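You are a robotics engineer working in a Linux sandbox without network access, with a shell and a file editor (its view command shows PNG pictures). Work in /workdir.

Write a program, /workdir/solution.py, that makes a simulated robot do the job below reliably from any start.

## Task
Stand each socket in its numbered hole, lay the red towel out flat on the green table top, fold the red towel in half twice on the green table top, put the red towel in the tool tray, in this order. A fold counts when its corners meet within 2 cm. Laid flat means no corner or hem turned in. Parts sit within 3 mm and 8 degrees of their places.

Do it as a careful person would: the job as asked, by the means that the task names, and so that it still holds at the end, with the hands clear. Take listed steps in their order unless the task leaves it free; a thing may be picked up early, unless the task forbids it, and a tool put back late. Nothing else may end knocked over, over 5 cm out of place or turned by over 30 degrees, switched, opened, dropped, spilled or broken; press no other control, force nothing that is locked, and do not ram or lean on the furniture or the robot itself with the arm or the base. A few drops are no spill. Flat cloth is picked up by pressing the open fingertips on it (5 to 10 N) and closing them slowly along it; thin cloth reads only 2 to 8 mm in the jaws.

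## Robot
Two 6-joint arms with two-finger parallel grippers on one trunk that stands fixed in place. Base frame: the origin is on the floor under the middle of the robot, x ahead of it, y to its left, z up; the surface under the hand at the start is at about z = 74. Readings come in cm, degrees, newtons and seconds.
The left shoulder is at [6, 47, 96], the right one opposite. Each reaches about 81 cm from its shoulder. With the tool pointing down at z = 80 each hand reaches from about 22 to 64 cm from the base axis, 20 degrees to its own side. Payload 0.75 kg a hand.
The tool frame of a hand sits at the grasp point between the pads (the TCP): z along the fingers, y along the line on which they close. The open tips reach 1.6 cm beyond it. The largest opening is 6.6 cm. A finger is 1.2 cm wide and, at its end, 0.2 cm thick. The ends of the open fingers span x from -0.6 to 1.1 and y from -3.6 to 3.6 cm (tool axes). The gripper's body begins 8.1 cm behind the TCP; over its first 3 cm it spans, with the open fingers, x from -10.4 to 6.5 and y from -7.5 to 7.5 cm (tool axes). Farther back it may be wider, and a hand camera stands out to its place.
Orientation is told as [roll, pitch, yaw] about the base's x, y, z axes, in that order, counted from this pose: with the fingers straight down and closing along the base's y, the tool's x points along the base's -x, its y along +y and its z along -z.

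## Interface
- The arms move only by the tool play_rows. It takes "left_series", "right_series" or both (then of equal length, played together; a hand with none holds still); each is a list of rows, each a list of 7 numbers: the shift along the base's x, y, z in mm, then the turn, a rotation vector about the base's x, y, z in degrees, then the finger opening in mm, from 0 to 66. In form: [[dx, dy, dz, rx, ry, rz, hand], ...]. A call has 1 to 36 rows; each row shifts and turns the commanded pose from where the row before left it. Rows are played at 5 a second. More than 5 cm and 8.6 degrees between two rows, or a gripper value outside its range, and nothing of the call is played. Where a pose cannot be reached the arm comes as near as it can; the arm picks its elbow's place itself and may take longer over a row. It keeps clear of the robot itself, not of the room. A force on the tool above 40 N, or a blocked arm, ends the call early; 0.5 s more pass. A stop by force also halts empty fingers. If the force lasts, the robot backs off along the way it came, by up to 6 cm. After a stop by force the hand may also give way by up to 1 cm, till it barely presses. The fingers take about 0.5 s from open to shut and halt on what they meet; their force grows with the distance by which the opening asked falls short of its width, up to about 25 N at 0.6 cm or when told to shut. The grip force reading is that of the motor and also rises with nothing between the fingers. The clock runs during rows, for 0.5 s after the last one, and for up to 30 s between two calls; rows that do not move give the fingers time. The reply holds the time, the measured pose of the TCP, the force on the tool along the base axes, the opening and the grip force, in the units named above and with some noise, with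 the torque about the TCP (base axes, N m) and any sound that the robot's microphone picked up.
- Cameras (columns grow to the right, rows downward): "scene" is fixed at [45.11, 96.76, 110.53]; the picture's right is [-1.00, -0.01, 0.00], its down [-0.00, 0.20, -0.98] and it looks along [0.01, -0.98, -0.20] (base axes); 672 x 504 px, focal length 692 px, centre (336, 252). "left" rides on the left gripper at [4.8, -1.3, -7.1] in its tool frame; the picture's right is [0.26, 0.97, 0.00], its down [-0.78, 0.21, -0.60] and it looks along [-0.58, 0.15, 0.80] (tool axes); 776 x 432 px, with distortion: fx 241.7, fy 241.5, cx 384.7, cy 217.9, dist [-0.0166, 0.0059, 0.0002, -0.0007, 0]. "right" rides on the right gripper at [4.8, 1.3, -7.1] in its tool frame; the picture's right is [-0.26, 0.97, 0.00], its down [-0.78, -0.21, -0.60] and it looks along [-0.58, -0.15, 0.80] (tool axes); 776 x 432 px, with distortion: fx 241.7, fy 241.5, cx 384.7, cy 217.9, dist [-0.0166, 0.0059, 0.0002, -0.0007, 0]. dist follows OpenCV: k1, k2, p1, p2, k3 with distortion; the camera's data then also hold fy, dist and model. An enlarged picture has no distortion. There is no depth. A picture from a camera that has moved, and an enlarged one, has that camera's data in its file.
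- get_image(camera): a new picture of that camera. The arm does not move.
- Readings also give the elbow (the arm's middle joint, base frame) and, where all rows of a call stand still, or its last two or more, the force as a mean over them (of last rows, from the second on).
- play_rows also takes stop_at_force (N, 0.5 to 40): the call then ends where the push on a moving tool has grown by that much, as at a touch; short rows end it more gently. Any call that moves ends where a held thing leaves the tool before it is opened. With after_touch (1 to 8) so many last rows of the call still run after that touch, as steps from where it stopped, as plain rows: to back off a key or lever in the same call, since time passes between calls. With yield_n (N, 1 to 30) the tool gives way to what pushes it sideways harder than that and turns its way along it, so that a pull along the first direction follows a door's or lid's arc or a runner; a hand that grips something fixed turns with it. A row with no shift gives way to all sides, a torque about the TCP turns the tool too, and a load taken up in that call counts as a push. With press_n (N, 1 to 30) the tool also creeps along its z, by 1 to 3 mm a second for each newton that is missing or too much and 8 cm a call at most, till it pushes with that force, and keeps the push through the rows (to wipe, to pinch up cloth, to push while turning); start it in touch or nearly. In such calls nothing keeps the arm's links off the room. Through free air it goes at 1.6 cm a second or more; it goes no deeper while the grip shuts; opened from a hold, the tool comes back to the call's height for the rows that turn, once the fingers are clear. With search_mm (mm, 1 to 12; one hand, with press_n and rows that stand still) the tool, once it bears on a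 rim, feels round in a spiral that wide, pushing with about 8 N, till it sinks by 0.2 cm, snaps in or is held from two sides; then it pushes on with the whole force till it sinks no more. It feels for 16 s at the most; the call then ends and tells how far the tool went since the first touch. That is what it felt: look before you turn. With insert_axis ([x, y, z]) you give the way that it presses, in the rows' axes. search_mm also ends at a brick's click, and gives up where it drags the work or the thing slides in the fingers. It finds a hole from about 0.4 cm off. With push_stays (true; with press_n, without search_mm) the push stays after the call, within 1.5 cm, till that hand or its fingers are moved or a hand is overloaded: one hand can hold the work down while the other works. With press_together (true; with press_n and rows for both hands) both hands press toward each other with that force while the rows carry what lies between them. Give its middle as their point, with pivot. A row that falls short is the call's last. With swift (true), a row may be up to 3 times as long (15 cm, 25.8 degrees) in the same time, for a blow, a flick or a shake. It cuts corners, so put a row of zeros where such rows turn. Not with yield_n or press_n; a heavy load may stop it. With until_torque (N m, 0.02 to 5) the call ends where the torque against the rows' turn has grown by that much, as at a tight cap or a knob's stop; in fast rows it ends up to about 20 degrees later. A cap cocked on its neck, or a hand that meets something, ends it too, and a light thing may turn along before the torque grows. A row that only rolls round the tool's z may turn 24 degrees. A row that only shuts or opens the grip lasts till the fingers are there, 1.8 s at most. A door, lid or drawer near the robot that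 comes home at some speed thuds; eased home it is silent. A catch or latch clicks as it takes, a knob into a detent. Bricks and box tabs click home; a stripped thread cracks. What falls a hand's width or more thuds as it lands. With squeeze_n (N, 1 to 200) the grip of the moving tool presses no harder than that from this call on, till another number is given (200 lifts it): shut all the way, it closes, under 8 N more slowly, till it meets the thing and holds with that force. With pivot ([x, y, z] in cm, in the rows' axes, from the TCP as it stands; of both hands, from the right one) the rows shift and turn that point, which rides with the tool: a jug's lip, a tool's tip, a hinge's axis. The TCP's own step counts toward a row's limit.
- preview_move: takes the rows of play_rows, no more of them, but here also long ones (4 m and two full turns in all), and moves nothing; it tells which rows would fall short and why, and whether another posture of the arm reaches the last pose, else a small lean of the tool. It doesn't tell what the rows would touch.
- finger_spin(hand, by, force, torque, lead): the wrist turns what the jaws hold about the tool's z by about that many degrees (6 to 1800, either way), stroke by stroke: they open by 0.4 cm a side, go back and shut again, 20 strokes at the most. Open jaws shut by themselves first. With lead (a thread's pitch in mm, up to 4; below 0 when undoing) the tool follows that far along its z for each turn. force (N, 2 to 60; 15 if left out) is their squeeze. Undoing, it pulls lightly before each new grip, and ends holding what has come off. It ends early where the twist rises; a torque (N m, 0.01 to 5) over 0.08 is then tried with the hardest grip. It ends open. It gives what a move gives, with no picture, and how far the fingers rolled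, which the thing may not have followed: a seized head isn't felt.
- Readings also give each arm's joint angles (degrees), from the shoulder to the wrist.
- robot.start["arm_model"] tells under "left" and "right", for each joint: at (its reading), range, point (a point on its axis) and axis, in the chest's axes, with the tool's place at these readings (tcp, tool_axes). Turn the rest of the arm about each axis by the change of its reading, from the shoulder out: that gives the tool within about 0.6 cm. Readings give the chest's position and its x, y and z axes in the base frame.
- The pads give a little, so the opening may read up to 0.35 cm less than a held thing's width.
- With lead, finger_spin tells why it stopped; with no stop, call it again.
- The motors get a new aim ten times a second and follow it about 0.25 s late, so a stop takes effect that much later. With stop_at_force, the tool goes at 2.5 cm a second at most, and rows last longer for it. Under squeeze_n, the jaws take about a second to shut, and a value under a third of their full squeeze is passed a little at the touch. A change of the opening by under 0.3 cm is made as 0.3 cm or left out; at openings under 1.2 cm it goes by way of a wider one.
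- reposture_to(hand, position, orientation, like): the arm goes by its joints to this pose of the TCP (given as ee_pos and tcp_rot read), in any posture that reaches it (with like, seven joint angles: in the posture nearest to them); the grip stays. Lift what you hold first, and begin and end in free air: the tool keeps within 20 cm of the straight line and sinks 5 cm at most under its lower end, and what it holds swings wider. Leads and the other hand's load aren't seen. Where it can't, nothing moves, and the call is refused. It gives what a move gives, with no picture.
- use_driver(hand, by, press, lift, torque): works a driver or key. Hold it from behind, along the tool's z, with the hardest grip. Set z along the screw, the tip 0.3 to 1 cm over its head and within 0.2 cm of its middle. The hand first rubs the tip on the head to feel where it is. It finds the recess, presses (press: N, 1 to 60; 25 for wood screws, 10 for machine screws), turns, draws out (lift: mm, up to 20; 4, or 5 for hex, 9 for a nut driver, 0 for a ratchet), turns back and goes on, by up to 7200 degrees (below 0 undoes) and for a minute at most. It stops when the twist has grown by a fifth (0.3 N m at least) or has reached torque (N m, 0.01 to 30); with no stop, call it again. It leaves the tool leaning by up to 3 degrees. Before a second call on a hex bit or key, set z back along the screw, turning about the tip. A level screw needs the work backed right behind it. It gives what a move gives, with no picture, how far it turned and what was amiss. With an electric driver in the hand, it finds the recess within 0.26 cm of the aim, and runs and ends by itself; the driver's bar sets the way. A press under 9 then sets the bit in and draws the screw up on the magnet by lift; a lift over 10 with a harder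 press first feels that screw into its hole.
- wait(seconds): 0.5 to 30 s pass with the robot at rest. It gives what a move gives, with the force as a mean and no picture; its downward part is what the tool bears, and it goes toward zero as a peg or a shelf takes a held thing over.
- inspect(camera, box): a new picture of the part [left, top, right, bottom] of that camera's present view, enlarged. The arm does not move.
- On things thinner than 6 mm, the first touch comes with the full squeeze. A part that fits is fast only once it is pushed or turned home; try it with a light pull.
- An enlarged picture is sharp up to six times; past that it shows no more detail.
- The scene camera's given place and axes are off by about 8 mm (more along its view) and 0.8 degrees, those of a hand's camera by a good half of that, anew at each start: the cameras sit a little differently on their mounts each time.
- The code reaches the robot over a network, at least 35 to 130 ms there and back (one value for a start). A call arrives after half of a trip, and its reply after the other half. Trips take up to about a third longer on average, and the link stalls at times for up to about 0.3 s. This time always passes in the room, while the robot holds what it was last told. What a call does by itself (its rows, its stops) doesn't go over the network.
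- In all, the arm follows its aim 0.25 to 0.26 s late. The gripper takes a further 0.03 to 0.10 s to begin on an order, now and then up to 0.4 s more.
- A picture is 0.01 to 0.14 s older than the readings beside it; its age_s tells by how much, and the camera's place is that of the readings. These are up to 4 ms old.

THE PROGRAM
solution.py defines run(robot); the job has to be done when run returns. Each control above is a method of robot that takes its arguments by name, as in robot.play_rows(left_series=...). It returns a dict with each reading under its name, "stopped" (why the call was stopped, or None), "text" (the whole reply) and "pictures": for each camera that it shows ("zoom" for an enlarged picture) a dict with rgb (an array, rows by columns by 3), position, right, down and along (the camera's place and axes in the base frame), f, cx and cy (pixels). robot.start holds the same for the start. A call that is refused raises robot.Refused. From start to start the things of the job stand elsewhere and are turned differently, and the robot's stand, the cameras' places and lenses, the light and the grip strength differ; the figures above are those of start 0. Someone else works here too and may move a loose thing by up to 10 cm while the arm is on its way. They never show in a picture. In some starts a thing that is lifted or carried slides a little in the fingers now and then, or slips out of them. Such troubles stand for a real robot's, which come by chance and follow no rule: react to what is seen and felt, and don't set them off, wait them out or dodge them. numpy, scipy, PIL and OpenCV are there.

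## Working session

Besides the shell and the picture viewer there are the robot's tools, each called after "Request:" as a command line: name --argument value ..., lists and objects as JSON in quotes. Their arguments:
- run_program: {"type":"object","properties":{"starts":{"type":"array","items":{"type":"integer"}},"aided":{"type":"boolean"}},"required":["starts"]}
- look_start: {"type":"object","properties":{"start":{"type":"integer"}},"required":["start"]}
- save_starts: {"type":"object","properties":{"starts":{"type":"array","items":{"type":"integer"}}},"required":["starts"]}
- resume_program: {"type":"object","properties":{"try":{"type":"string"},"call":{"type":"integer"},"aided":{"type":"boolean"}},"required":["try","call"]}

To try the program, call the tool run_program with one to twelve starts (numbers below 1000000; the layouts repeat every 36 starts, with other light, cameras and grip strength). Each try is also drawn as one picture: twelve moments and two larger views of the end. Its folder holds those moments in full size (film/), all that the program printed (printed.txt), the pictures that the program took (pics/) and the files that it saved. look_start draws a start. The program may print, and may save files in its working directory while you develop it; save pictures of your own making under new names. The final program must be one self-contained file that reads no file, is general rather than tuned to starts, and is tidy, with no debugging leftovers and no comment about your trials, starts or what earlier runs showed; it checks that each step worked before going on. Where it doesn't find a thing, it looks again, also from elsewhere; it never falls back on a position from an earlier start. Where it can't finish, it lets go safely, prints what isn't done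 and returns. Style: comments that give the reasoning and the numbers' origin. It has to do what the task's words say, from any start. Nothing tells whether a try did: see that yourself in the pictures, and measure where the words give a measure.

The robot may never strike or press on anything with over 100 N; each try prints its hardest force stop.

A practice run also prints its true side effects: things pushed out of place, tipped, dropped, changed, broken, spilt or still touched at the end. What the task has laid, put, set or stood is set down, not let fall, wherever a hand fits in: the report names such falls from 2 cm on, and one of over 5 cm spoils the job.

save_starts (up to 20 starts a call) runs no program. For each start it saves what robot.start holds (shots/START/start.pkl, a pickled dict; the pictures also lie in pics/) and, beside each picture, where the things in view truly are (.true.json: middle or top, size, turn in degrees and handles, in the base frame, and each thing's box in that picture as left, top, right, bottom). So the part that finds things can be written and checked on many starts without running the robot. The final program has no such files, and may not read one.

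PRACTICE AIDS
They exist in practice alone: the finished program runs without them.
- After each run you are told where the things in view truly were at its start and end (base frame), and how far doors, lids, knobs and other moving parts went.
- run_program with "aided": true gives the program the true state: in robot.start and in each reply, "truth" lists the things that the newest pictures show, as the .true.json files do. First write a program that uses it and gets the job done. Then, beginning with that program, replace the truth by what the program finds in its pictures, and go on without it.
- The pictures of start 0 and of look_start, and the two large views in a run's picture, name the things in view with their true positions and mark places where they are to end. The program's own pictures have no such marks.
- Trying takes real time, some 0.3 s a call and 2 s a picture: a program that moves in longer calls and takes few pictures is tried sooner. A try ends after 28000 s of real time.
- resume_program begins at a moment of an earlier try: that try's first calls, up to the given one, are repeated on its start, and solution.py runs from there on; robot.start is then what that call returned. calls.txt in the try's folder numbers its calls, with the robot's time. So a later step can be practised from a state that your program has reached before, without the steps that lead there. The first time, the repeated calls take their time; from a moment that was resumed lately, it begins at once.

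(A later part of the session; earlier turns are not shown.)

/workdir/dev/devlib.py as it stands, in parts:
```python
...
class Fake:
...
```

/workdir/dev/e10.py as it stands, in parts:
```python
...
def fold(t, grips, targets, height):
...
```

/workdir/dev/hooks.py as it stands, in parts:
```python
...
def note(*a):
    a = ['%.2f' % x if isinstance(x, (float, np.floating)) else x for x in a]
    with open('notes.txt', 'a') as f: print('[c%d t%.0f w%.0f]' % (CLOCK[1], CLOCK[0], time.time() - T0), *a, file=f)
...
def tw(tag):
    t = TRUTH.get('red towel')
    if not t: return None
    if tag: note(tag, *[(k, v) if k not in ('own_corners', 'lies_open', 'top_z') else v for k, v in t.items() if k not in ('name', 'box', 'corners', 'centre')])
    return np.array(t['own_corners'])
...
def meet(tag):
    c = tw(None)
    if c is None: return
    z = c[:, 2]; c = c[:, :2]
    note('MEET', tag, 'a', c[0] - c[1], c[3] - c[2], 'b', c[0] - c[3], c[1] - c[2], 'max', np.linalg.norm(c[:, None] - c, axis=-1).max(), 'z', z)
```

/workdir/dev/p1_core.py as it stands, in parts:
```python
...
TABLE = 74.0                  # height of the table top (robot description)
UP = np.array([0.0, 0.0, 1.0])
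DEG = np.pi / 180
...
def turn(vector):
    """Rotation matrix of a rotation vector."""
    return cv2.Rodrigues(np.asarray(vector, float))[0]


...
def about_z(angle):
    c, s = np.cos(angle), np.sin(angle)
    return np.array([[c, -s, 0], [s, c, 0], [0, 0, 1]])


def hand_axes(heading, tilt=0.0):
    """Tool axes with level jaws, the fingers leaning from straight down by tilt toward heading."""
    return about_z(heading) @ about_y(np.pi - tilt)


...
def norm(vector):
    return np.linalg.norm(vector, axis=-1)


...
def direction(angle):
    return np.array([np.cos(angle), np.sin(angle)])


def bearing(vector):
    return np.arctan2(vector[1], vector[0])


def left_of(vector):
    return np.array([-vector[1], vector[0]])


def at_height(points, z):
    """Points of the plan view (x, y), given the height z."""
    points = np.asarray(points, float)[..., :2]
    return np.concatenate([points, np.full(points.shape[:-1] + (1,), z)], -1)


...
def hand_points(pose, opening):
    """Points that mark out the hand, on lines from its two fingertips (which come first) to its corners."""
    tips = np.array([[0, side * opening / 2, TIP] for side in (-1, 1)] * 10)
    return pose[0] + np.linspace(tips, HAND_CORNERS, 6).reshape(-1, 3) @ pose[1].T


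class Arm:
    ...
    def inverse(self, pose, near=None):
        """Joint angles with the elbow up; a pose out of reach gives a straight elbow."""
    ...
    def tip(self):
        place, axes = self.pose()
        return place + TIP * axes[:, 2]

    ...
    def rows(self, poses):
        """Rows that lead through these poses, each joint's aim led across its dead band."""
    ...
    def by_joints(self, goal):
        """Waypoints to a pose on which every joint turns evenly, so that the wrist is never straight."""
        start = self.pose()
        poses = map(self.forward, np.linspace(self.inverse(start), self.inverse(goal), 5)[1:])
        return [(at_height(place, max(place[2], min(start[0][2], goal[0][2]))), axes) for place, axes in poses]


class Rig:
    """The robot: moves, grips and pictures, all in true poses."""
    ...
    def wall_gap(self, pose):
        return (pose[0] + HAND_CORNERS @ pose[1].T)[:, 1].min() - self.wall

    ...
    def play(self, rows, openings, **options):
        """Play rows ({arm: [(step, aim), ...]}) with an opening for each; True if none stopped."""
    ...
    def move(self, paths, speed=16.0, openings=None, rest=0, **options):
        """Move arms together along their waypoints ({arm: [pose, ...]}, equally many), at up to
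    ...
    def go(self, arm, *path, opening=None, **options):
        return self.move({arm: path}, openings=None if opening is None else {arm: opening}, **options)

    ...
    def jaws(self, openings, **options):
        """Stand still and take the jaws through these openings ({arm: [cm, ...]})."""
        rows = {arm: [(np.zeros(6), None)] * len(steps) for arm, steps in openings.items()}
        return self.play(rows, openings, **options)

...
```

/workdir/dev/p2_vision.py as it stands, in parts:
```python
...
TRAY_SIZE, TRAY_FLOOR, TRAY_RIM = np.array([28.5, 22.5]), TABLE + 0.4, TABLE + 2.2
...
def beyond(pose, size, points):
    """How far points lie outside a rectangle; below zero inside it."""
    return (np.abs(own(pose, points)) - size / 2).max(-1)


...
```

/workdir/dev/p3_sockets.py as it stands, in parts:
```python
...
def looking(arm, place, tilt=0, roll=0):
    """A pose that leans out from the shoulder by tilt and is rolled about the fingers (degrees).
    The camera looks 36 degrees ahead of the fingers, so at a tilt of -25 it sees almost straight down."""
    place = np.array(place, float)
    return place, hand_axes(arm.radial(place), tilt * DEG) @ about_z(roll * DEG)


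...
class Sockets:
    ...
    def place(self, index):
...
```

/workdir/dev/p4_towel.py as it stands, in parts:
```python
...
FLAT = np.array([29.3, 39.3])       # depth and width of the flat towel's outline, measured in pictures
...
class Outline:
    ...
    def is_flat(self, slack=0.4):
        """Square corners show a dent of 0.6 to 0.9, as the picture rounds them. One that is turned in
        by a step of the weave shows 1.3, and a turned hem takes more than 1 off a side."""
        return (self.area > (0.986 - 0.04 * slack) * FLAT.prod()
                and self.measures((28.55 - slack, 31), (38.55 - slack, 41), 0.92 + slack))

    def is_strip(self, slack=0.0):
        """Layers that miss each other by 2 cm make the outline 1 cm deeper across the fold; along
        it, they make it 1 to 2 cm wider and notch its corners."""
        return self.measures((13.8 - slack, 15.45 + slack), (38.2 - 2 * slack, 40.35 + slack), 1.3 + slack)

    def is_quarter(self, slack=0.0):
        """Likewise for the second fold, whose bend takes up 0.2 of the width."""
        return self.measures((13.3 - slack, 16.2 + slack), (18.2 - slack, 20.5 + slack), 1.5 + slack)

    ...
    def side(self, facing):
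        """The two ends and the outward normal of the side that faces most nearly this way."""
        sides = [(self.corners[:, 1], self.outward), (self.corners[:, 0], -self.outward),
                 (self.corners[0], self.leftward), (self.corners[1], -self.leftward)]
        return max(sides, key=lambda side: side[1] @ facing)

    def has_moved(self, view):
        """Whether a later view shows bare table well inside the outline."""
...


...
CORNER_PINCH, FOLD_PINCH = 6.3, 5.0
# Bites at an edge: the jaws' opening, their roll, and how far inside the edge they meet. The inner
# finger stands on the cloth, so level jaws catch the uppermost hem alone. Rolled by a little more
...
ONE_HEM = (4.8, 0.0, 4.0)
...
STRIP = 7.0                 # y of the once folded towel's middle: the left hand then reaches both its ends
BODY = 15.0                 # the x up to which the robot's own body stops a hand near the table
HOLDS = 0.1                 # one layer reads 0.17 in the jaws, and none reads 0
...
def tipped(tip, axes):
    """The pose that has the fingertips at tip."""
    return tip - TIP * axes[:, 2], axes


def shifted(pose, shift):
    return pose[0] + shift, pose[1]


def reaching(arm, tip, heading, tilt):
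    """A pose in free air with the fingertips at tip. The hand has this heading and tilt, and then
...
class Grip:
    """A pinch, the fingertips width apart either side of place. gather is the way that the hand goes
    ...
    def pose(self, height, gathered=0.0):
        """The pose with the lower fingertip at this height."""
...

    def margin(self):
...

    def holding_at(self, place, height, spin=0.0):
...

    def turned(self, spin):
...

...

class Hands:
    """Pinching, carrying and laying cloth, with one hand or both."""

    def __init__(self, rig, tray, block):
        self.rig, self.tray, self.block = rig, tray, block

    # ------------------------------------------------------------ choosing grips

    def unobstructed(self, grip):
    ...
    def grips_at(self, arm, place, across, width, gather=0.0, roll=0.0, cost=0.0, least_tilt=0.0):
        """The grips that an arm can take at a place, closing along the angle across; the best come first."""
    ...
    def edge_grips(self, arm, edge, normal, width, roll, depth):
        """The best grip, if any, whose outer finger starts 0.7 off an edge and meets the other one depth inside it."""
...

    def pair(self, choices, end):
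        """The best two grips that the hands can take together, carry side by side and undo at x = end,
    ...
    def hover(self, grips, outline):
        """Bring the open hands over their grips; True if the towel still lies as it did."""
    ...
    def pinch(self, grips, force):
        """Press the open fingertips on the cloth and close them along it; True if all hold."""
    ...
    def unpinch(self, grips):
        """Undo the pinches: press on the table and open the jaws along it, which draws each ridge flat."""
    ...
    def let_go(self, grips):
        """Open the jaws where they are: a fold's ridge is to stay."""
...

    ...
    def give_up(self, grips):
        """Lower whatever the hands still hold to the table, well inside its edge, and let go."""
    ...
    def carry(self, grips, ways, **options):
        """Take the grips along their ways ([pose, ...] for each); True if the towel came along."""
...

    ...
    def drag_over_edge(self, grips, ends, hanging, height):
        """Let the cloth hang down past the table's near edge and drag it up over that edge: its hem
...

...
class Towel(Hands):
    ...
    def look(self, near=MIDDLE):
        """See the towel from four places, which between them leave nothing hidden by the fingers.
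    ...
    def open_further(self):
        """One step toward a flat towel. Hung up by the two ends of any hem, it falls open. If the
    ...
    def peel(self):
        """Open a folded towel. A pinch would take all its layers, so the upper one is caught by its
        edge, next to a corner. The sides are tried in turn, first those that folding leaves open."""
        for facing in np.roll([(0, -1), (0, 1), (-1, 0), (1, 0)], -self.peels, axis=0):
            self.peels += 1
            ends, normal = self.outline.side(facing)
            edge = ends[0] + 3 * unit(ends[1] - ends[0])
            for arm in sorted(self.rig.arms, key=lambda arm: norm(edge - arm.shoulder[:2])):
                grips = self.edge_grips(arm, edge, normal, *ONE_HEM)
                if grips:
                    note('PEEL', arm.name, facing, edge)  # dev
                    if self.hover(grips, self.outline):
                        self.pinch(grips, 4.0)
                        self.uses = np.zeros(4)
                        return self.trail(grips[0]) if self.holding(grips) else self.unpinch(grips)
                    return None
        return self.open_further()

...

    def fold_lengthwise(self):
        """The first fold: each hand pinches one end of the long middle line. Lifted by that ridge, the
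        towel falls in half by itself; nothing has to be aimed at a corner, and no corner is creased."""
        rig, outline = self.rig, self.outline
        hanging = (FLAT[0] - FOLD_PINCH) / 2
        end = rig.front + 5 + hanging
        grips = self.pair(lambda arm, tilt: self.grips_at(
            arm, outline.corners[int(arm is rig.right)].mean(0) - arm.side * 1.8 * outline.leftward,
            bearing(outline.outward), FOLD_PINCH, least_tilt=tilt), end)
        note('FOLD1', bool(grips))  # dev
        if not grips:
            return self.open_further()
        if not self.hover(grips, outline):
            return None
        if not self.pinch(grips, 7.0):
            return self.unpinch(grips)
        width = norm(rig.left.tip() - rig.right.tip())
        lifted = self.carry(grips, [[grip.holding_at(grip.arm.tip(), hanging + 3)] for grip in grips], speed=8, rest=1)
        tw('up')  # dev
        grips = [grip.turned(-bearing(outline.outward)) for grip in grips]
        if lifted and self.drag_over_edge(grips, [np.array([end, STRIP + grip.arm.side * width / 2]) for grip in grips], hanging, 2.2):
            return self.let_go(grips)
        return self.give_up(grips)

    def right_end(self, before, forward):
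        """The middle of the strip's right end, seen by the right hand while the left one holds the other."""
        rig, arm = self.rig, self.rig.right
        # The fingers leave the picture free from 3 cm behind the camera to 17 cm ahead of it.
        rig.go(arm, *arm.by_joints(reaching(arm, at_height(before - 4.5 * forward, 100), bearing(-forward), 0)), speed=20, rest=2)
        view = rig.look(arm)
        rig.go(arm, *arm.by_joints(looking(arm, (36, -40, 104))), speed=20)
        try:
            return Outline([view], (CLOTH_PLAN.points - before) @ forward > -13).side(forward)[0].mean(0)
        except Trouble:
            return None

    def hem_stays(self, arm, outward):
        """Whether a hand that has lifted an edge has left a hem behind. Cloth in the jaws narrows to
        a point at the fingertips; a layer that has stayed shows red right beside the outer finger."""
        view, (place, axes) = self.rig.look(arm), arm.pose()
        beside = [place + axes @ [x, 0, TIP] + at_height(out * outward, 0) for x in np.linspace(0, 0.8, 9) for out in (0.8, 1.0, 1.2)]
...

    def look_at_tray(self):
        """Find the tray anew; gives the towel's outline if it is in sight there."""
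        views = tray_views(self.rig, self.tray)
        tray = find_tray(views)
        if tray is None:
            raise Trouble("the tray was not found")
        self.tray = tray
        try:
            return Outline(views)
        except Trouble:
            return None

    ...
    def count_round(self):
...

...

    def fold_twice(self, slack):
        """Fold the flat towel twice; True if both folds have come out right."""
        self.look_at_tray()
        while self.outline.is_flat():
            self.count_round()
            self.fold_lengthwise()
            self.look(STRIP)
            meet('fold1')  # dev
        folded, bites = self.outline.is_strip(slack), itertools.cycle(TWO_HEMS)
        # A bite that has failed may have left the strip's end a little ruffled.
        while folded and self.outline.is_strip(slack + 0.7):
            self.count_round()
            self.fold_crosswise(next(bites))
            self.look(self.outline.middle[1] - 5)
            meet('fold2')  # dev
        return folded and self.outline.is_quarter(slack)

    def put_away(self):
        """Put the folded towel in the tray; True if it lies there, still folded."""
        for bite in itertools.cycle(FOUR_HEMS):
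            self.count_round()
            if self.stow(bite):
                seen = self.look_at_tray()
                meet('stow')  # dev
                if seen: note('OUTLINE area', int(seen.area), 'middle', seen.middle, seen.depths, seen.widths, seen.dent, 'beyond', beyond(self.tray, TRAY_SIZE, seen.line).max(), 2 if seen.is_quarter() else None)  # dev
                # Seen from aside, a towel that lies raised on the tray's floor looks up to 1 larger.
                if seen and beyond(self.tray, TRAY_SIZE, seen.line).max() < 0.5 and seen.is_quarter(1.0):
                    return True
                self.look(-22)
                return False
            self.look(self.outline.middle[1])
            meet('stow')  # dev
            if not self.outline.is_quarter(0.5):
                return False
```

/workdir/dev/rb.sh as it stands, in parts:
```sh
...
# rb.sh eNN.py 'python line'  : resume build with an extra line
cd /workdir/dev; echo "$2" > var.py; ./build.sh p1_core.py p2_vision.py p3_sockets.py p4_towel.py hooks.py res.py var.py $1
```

```bash
cd /workdir/dev && cp p4_towel.py p4_towel_050.py && python3 - <<'E'
s=open('p4_towel.py').read()
a=s.index("    def fold_lengthwise(self):"); b=s.index("    def look_at_tray(self):")
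new='''    def fold_lengthwise(self):
        """The first fold: each hand pinches one end of the long middle line. Lifted by that ridge, the
        towel falls in half by itself; nothing has to be aimed at a corner, and no corner is creased.
        It is laid on the table in line with the tray, with its right end just over the rim."""
        rig, outline, rim = self.rig, self.outline, Rim(self.tray)
        hanging = (FLAT[0] - FOLD_PINCH) / 2
        grips = self.pair(lambda arm, tilt: self.grips_at(
            arm, outline.corners[int(arm is rig.right)].mean(0) - arm.side * 1.8 * outline.leftward,
            bearing(outline.outward), FOLD_PINCH, least_tilt=tilt), rim.middle[0])
        note('FOLD1', bool(grips))  # dev
        if not grips:
            return self.open_further()
        if not self.hover(grips, outline):
            return None
        if not self.pinch(grips, 7.0):
            return self.unpinch(grips)
        width = norm(rig.left.tip() - rig.right.tip())
        lifted = self.carry(grips, [[grip.holding_at(grip.arm.tip(), hanging + 5)] for grip in grips], speed=8, rest=1)
        tw('up')  # dev
        grips = [grip.turned(rim.heading - bearing(outline.outward)) for grip in grips]
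        # The strip's middle line comes to lie 4.6 behind the fingertips.
        right = rim.at(OVERHANG + RAMP - (FLAT[1] - width) / 2, 4.6)
        ends = [right - width * rim.inward, right]
        if (lifted and self.drag_over_edge(grips, ends, hanging, 4.0)
                and self.carry(grips[:1], [[grips[0].holding_at(ends[0], 2.2)]], speed=4)):
            return self.let_go(grips)
        return self.give_up(grips)

    def take_at_rim(self, rim):
        """Take the middle of the end that lies over the rim. The lower finger goes in under it, so the
        jaws close on all its layers; gives the place aside on the rim and the length in the jaws."""
        rig, arm, width = self.rig, self.rig.right, 5.0
        over, aside = rim.own(self.outline.side(rim.inward)[0].mean(0))
        note('RIM over', over, 'aside', aside)  # dev
        rig.move({rig.left: rig.left.by_joints(looking(rig.left, (36, 32, 100))),
                  arm: arm.by_joints(rim.scoop(over + 1.8, aside, 8, width))}, speed=20, openings={arm: width}, rest=1)
        if self.outline.has_moved(rig.look(arm)):
            return None
        rig.go(arm, rim.scoop(over + 1.8, aside, 3, width), rim.scoop(over + 1.8, aside, 0.8, width), speed=6, rest=1)
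        rig.go(arm, rim.scoop(1.1, aside, 0.8, width), rim.scoop(0.8, aside, 2.2, width), speed=4, rest=1)
        note('UNDER', rim.own(arm.tip()), arm.tip()[2]); rig.look(arm); tw('under')  # dev
        openings = [3.5, 2.0, 0.5, 0.0, 0.0, 0.0]
        rig.play({arm: arm.rows([rim.scoop(0.8, aside, 2.4, opening) for opening in openings])}, {arm: openings})
        note('TAKEN', rim.own(arm.tip()), arm.tip()[2], arm.opening, arm.squeeze); rig.look(arm); tw('taken')  # dev
        return (aside, over - rim.own(arm.tip())[0]) if arm.opening > HOLDS else None

    def fold_crosswise(self):
        """The second fold. The right hand lifts the strip by its right end and lays it out to the left,
        till the other end just lies over the rim; then it brings its own end back onto that one, on an
        arc flat enough to leave the lower half at rest."""
        rig, arm, rim = self.rig, self.rig.right, Rim(self.tray)
        taken = self.take_at_rim(rim)
        if not taken:
            return None
        aside, held = taken
        length = FLAT[1] - held
        grip = Grip(arm, rim.at(0, aside), rim.heading, 0.0, 0.0, np.zeros(2))

        def at(along, height):
            return grip.holding_at(rim.at(along, aside), height)

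        far = OVERHANG - 0.5 + RAMP + 0.5 - length
        self.carry([grip], [[rim.scoop(0, aside, 6, 0), at(-4, 20), at(-8, length + 4), at(9, length + 4)]], speed=12, rest=4)
        tw('hanging'); rig.look(rig.left)  # dev
        self.carry([grip], [[at(2, length - 2.5), at(far / 2, length / 2), at(far + 3, 4.5), at(far, 2.5)]], speed=9, rest=1)
        note('LAID', rim.own(arm.tip()), arm.tip()[2], far); tw('laid')  # dev
        start, end = rim.own(arm.tip())[0], OVERHANG - 0.5 + 1.2 - held
        radius = (end - start) / 2
        self.carry([grip], [[at(start + share * (end - start), height) for share, height in ((0.08, 9), (0.25, 0.65 * radius), (0.5, 0.85 * radius))]], speed=8)
        rig.look(arm); tw('top')  # dev
        self.carry([grip], [[rim.scoop(start + share * (end - start), aside, height, 0, roll * DEG)
                             for share, height, roll in ((0.75, 0.55 * radius + 1.5, 25), (0.9, 7, 40), (0.97, 4.6, 45))]], speed=8)
        self.carry([grip], [[rim.scoop(end, aside, 3.0, 0)]], speed=4, rest=1)
        note('ARC', rim.own(arm.tip()), arm.tip()[2], end); tw('down')  # dev
        openings = [1.5, 3.0, 3.0]
        rig.play({arm: arm.rows([rim.scoop(end, aside, 3.0, opening) for opening in openings])}, {arm: openings})
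        rig.go(arm, rim.scoop(end + 3.5, aside, 3.0, 3.0), rim.scoop(end + 5, aside, 10, 3.0), speed=6)
        tw('left')  # dev

    # ------------------------------------------------------------ into the tray

    def stow(self):
        """Take the folded towel by its four hems and draw it in over the rim; True if it has come so far.
        The jaws keep the hems together: drawn by its bend, the towel would unroll by a step of the weave."""
        rig, arm, rim = self.rig, self.rig.right, Rim(self.tray)
        taken = self.take_at_rim(rim)
        if not taken:
            return False
        aside, held = taken
        # The towel lies in the tray's middle, or as near to it as the wall lets the hand come.
        end = min((rim.length + 19.5) / 2 - held, rim.middle[1] - rig.wall - 9.5)
        roll = min(np.arcsin((rim.at(end)[1] - rig.wall - 8.5) / 16), 30 * DEG)
        rig.go(arm, rim.scoop(3, aside, 4, 0), rim.scoop(end / 2, aside / 2, 3.6, 0, 30 * DEG), rim.scoop(end - 2, 0, 2.6, 0, roll),
               rim.scoop(end, 0, 1.4, 0, roll), speed=7, rest=1)
        note('STOWED', arm.tip(), arm.opening, roll / DEG); tw('down')  # dev
        rig.jaws({arm: [1.5, 3.0]})
        rig.go(arm, shifted(arm.pose(), at_height(0.8 * rim.inward, 2.5)), shifted(arm.pose(), 10 * UP), speed=6)
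        tw('left')  # dev
        return True

'''
s=s[:a]+new+s[b:]
a=s.index("class Hands:")
s=s[:a]+'''class Rim:
    """The tray's left rim. Places near it are told by how far they lie into the tray, and how far
    aside from the rim's middle, away from the robot."""

    def __init__(self, tray):
        ways = direction(tray[2] + np.arange(4) * np.pi / 2).T
        self.inward, self.length = ways[ways[:, 1].argmin()], TRAY_SIZE[ways[:, 1].argmin() % 2]
        self.middle = tray[:2] - self.length / 2 * self.inward
        self.heading = bearing(left_of(self.inward))

    def at(self, along, aside=0.0):
        return self.middle + along * self.inward + aside * left_of(self.inward)

    def own(self, points):
        return own(np.r_[self.middle, bearing(self.inward)], points)

    def scoop(self, along, aside, height, opening, roll=45 * DEG):
        """The pose of a hand that leans back over the tray by roll, with its lower fingertip at this place."""
        axes = about_z(self.heading) @ turn([roll, 0, 0]) @ hand_axes(0)
        return tipped(at_height(self.at(along, aside), TABLE + height) + opening / 2 * axes[:, 1], axes)


'''+s[a:]
a=s.index("# Bites at an edge:"); b=s.index("BODY = 15.0")
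s=s[:a]+'''OVERHANG = 2.8              # an end that reaches this far over the rim stands clear of the tray's floor
RAMP = 0.6                  # the length that cloth loses by rising to the rim
'''+s[b:]
s=s.replace("grips = self.edge_grips(arm, edge, normal, *ONE_HEM)","grips = self.edge_grips(arm, edge, normal, 4.8, 0.0, 4.0)")
a=s.index("    def fold_twice(self, slack):")
s=s[:a]+'''    def fold_twice(self, slack):
        """Fold the flat towel twice; True if both folds have come out right."""
        self.look_at_tray()
        while self.outline.is_flat():
            self.count_round()
            self.fold_lengthwise()
            self.look(-18)
            meet('fold1')  # dev
        folded = self.outline.is_strip(slack)
        while folded and self.outline.is_strip(slack + 0.7):
            self.count_round()
            self.fold_crosswise()
            self.look(-22)
            meet('fold2')  # dev
        return folded and self.outline.is_quarter(slack)

    def put_away(self):
        """Put the folded towel in the tray; True if it lies there, still folded."""
        while True:
            self.count_round()
            if self.stow():
                seen = self.look_at_tray()
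                meet('stow')  # dev
                if seen: note('OUTLINE area', int(seen.area), 'middle', seen.middle, seen.depths, seen.widths, seen.dent, 'beyond', beyond(self.tray, TRAY_SIZE, seen.line).max(), 2 if seen.is_quarter() else None)  # dev
                # Seen from aside, a towel that lies raised on the tray's floor looks up to 1 larger.
                if seen and beyond(self.tray, TRAY_SIZE, seen.line).max() < 0.5 and seen.is_quarter(1.0):
                    return True
                self.look(-22)
                return False
            self.look(-22)
            meet('stow')  # dev
            if not self.outline.is_quarter(0.5):
                return False
'''
open('p4_towel.py','w').write(s)
E
cat > x11.py <<'E'
from devlib import *
import p4_towel as T
from p4_towel import *
rig=Rig(Fake(start(3))); rig.wall=-63.6; rig.front=25
for tray in ([38.2,-48.3,1.57],[44,-47,1.5],[40,-46,1.65],[47.4,-46.9,0.0],[43.3,-46,0]):
    rim=Rim(np.array(tray)); a=rig.right
    print(tray, rim.middle, rim.inward, rim.length, rim.heading)
    ps=[rim.scoop(4.6,0,8,5),rim.scoop(4.6,0,.8,5),rim.scoop(1.1,0,.8,5),rim.scoop(.8,0,2.4,0),rim.scoop(0,0,6,0)]
    print(' scoop',[(round(a.margin(p)/DEG),round(rig.wall_gap(p),1),round(hand_points(p,5)[2:,2].min()-74,1), np.round(a.inverse(p)/DEG)[3:].tolist()) for p in ps[::2]])
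    g=Grip(a,rim.at(0),rim.heading,0,0,np.zeros(2))
    ps=[g.holding_at(rim.at(al),h) for al,h in((-4,20),(-8,41),(9,41),(2,35),(-17,18),(-34,2.5),(-31,9),(-16,15))]
    print(' way',[(round(a.margin(p)/DEG),round(np.arccos(-p[1][2,2])/DEG)) for p in ps])
    for hd in (np.pi/2,-np.pi/2):
      print(' fold1',[(round(arm.margin(p)/DEG),round(np.arccos(-p[1][2,2])/DEG)) for arm,y,h in((rig.right,1.5,hd),(rig.left,-34,-hd)) for x,z in((21.5,14),(21.5,7),(rim.middle[0]+4.6,4)) for p in [reaching(arm,(x,rim.at(y)[1],74+z),h,0)]])
    end=min((rim.length+19.5)/2-2, rim.middle[1]-rig.wall-9.5); roll=min(np.arcsin((rim.at(end)[1]-rig.wall-8.5)/16),30*DEG)
    print(' stow',end,roll/DEG,[(round(a.margin(p)/DEG),round(rig.wall_gap(p),1)) for p in (rim.scoop(end/2,0,3.6,0,30*DEG),rim.scoop(end,0,1.4,0,roll))])
E
python3 x11.py
```

```text
[38.2, -48.3, 1.57] [ 38.21134766 -34.05000452] [-7.96326711e-04 -9.99999683e-01] 28.5 -0.0007963267948964574
 scoop [(43, np.float64(7.2), np.float64(8.0), [54.0, 60.0, -47.0]), (32, np.float64(10.7), np.float64(0.8), [66.0, 51.0, -58.0]), (37, np.float64(10.0), np.float64(4.2), [61.0, 54.0, -52.0])]
 way [(53, 0), (10, 0), (14, 0), (26, 0), (49, 0), (11, 0), (22, 0), (48, 0)]
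 fold1 [(31, 0), (20, 0), (27, 0), (36, 0), (31, 0), (6, 2)]
 fold1 [(31, 0), (20, 0), (27, 0), (11, 0), (11, 0), (6, 2)]
 stow 20.049995481778645 3.583344508166359 [(31, np.float64(4.3)), (18, np.float64(1.7))]
[44, -47, 1.5] [ 45.00800512 -32.78569644] [-0.0707372  -0.99749499] 28.5 -0.07079632679489674
 scoop [(43, np.float64(8.2), np.float64(8.0), [55.0, 60.0, -38.0]), (33, np.float64(11.7), np.float64(0.8), [64.0, 52.0, -47.0]), (37, np.float64(11.1), np.float64(4.2), [60.0, 54.0, -42.0])]
 way [(48, 0), (6, 5), (10, 0), (22, 0), (35, 0), (4, 13), (11, 8), (35, 0)]
 fold1 [(32, 0), (20, 0), (34, 0), (38, 0), (33, 0), (6, 13)]
 fold1 [(32, 0), (20, 0), (34, 0), (12, 0), (12, 0), (6, 13)]
 stow 21.314303559107778 3.7749148693672474 [(33, np.float64(4.7)), (24, np.float64(1.6))]
[40, -46, 1.65] [ 38.87252733 -31.79467334] [ 0.07912089 -0.99686503] 28.5 0.0792036732051036
 scoop [(44, np.float64(9.2), np.float64(8.0), [53.0, 61.0, -45.0]), (35, np.float64(12.7), np.float64(0.8), [63.0, 52.0, -55.0]), (38, np.float64(12.0), np.float64(4.2), [59.0, 55.0, -50.0])]
 way [(53, 0), (9, 0), (13, 0), (25, 0), (47, 0), (9, 0), (20, 0), (46, 0)]
 fold1 [(33, 0), (20, 0), (29, 0), (40, 0), (34, 0), (7, 0)]
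 fold1 [(33, 0), (20, 0), (29, 0), (12, 0), (12, 0), (7, 0)]
 stow 22.0 4.927406672621223 [(34, np.float64(5.3)), (22, np.float64(1.7))]
[47.4, -46.9, 0.0] [ 47.4  -35.65] [-1.8369702e-16 -1.0000000e+00] 22.5 -1.8369701987210297e-16
 scoop [(39, np.float64(5.6), np.float64(8.0), [49.0, 67.0, -38.0]), (29, np.float64(9.1), np.float64(0.8), [56.0, 58.0, -45.0]), (34, np.float64(8.4), np.float64(4.2), [54.0, 61.0, -41.0])]
 way [(48, 0), (4, 5), (7, 0), (20, 0), (37, 0), (6, 8), (11, 2), (37, 0)]
 fold1 [(29, 0), (20, 0), (32, 0), (33, 0), (28, 0), (5, 23)]
 fold1 [(29, 0), (20, 0), (32, 0), (11, 0), (11, 0), (5, 23)]
 stow 18.450000000000003 3.583321698471973 [(35, np.float64(3.5)), (29, np.float64(1.7))]
[43.3, -46, 0] [ 43.3  -34.75] [-1.8369702e-16 -1.0000000e+00] 22.5 -1.8369701987210297e-16
 scoop [(44, np.float64(6.5), np.float64(8.0), [51.0, 63.0, -42.0]), (34, np.float64(10.0), np.float64(0.8), [60.0, 54.0, -50.0]), (39, np.float64(9.3), np.float64(4.2), [57.0, 58.0, -46.0])]
 way [(51, 0), (5, 0), (11, 0), (24, 0), (43, 0), (6, 2), (15, 0), (42, 0)]
 fold1 [(30, 0), (20, 0), (33, 0), (35, 0), (30, 0), (5, 13)]
 fold1 [(30, 0), (20, 0), (33, 0), (11, 0), (11, 0), (5, 13)]
 stow 19.0 4.8400858982502255 [(35, np.float64(4.1)), (24, np.float64(1.8))]
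```

```bash
cd /workdir/dev && ls && cat e30.py && cat rb.sh build.sh && cat mkres.py
```

```text
ba.py
ba2.py
ba_10.pkl
ba_23.pkl
band.pkl
bites.py
build.sh
devlib.py
ds.pkl
dslib.py
e1.py
e10.py
e11.py
e12.py
e13.py
e14.py
e15.py
e16.py
e17.py
e18.py
e19.py
e2.py
e20.py
e21.py
e22.py
e23.py
e24.py
e25.py
e26.py
e27.py
e28.py
e29.py
e3.py
e30.py
e4.py
e5.py
e6.py
e7.py
e8.py
e9.py
err_10.pkl
err_23.pkl
fit.py
hooks.py
kin.py
lag.py
mkres.py
mock.py
mont.py
old_p2_v1.py
old_p3_v1.py
old_p3_v2.py
old_p4_v1.py
old_p4_v2.py
old_p4_v3.py
old_p4_v4.py
old_p4_v5.py
old_p4_v6.py
outl.pkl
p1_core.py
p2_vision.py
p3_sockets.py
p3_sockets_028.py
p3_sockets_036.py
p3_sockets_042.py
p4_towel.py
p4_towel_028.py
p4_towel_036.py
p4_towel_042.py
p4_towel_050.py
p5_main.py
rb.sh
res.py
t_band.py
t_bite.py
t_bite2.py
t_blk.py
t_blk2.py
t_cal.py
t_cal2.py
t_cls.py
t_cls2.py
t_cmp.py
t_col.py
t_cov.py
t_creep.py
t_data.py
t_ds.py
t_ds2.py
t_err.py
t_f1.py
t_f2.py
t_f3.py
t_f4.py
t_fk.py
t_flat.py
t_geo.py
t_grip.py
t_grip2.py
t_hang.py
t_ins.py
t_lag.py
t_lag2.py
t_lag3.py
t_lag4.py
t_lay.py
t_lay2.py
t_lb.py
t_lev.py
t_mask.py
t_miss.py
t_o2.py
t_out.py
t_pair.py
t_pair2.py
t_pair3.py
t_pic.py
t_pin.py
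t_pk.py
t_plan.py
t_seq.py
t_show.py
t_sock.py
t_stage.py
t_str.py
t_top.py
t_v1.py
var.py
x0.py
x1.py
x10.py
x11.py
x2.py
x3.py
x4.py
x5.py
x6.py
x7.py
x8.py
x9.py
from p4_towel import *  # dev
from hooks import *  # dev

from bites import *  # dev
def job(robot):
    rig = resumed(robot)
    line = [l for l in TRAYS if l[0] == rig.saved['name']][0]
    t = Towel(rig, np.array(line[1]), np.array([71, -38.2, 1.7, 76.6, 0, 0]))
    t.look(2); meet('before'); arm = rig.right
    for v in V:
        ends, normal = t.outline.side((1, 0)); along = unit(ends[1] - ends[0]); edge = ends.mean(0) + v.get('off', 0) * along
        grip = bite(t, arm, edge, normal, **v); grips = [grip]
        note('STEP', round(grip.heading / DEG), round(grip.tilt / DEG))
        t.carry(grips, [[grip.holding_at(arm.tip(), 2.5), grip.holding_at(edge - 3 * normal, 6.5)]], speed=7, rest=1)
        stays = t.hem_stays(arm, normal)
        hanging = np.hypot(13.3, 0) + 0.5 * abs(v.get('off', 0))
        t.carry(grips, [[grip.holding_at(edge - 9 * normal, hanging + 5)]], speed=7, rest=2); tw('lifted'); rig.look(rig.left)
        grip = grip.turned(-bearing(normal)); grips = [grip]
        if v.get('go'):
            end = t.tray[:2] + [7.5, -v.get('off', 0)]
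            t.carry(grips, [[grip.holding_at(end - [17, 0], hanging + 6)]], speed=10, rest=2)
            t.lay(grips, [end], np.array([1, 0]), [(16, hanging + 3), (11, hanging - 2), (6, 8), (2, 3.8), (0, 2.4)])
            t.let_go(grips); t.look_at_tray(); meet('after'); tw('end'); break
        end = np.array([rig.front + 19, edge[1] - 3])
        t.lay(grips, [end], np.array([1, 0]), [(16, hanging + 2.5), (11, hanging - 2.5), (6, 7.5), (2, 3.4), (0, 2.0)])
        t.let_go(grips)
        t.look(-3)
        meet('after')
    print(' '.join((l.split(' max ')[1][:4] + '\n' if 'MEET' in l else 'z' + str([round(c[2] - 74) for c in eval(l[l.index('[['):l.index(']]') + 2])]) if 'lifted' in l else l.split('] ', 1)[1][:50].rstrip()) for l in open('notes.txt') if l.split()[3] in ('MEET', 'PINCH', 'BAND', 'lifted', 'STOPPED', 'STEP')))

TRAYS = [('042_start140', [40.7, -45.7, 1.57]), ('042_start138', [40.1, -48.1, 1.57]), ('042_start133', [38, -48.7, 1.52]), ('042_start142', [38.3, -47.7, 1.57]), ('042_start134', [40, -47.9, 1.57])]
run = harness(job)
#!/bin/bash
# rb.sh eNN.py 'python line'  : resume build with an extra line
cd /workdir/dev; echo "$2" > var.py; ./build.sh p1_core.py p2_vision.py p3_sockets.py p4_towel.py hooks.py res.py var.py $1
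#!/bin/bash
# usage: build.sh parts...   (concatenates into ../solution.py, dropping lines marked "# dev")
cd /workdir/dev
keep=0; for f in "$@"; do [ "$f" = hooks.py ] && keep=1; done
python3 - $keep "$@" <<'P'
import sys,re
keep=sys.argv[1]=='1'; out=[]
for f in sys.argv[2:]:
    for l in open(f):
        if re.search(r'# dev\s*$',l) and (not keep or l.startswith('from ')): continue
        out.append(l)
s=''.join(out); s=re.sub(r'\n{4,}','\n\n\n',s)
open('/workdir/solution.py','w').write(s); compile(s,'solution.py','exec'); print(len(s.splitlines()),'lines')
P
"""usage: mkres.py RUN:CALL ...  -> res.py, with what a resumed program needs of the earlier try."""
from devlib import *
import sys, base64, p1_core as C
out={}
for a in sys.argv[1:]:
    n,c=a.split(':'); c=int(c); r=Run(n)
    while r.log[c][0]!='play_rows': c-=1
    base=r.get('resumed') or {}
    off=base.get('call',0)
    st=pickle.loads([v for k,v in r.state.items() if k[1]=='start'][0])
    rig=C.Rig(Fake(st)); last=None
    for name,k,rep in r.log[:c-off+1]:
        if 'left_ee_pos' in rep:
            last=rep
            for arm in rig.arms: arm.take(rep)
    e=r.get('errors')
    txt=open(r.d+'/notes.txt').read()
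    wall,front=[float(x) for x in [l for l in txt.splitlines() if '] wall' in l][0].split()[-2:]]
    small=dict(st); small['pictures']={c_:dict(p,rgb=p['rgb'][::8,::8].copy()) for c_,p in st['pictures'].items()}; small.pop('truth',None); small.pop('text',None)
    extra={t:r.get(t,c-off) for t in ('tray',)}
    assert r.log[c-off][0]=='play_rows', r.log[c-off][0]
    out[tuple(np.round(last['left_ee_pos'][:2]+last['right_ee_pos'][:2],1))+(round(last['t']),)]=dict(start=small,errors=e,wall=wall,front=front,call=c,name=n,balance=[a.balance for a in rig.arms],truth=r.truth[c-off],**extra)
    print(a,c,last['t'],r.truth[c-off]['red towel']['own_corners'])
open('res.py','w').write('''
import base64, zlib
RESUME = pickle.loads(zlib.decompress(base64.b64decode(%r)))
def resumed(robot):
    now = robot.start
    key = min(RESUME, key=lambda k: abs(k[4] - now['t']) + norm(np.array(k[:4]) - (now['left_ee_pos'][:2] + now['right_ee_pos'][:2])))
    s = RESUME[key]; robot.start = s['start']; keep('start', s['start']); keep('errors', s['errors']); keep('resumed', dict(call=s['call']))
    for k, v in s['truth'].items(): TRUTH.setdefault(k, v)
    rig = Rig(robot); rig.wall, rig.front = s['wall'], s['front']; note('RESUMED', s['name'], s['call']); note('wall', rig.wall, rig.front)
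    for arm, e, b in zip(rig.arms, s['errors'], s['balance']):
        arm.errors, arm.balance = e, b; arm.read = np.array(now[arm.name + '_joint angles'])[MOVING_JOINTS] * DEG * arm.signs; arm.take(now)
        arm.asked = 0.0 if arm.opening < 1.5 else arm.opening
    rig.saved = s
    return rig
'''%base64.b64encode(__import__('zlib').compress(pickle.dumps(out))).decode())
```

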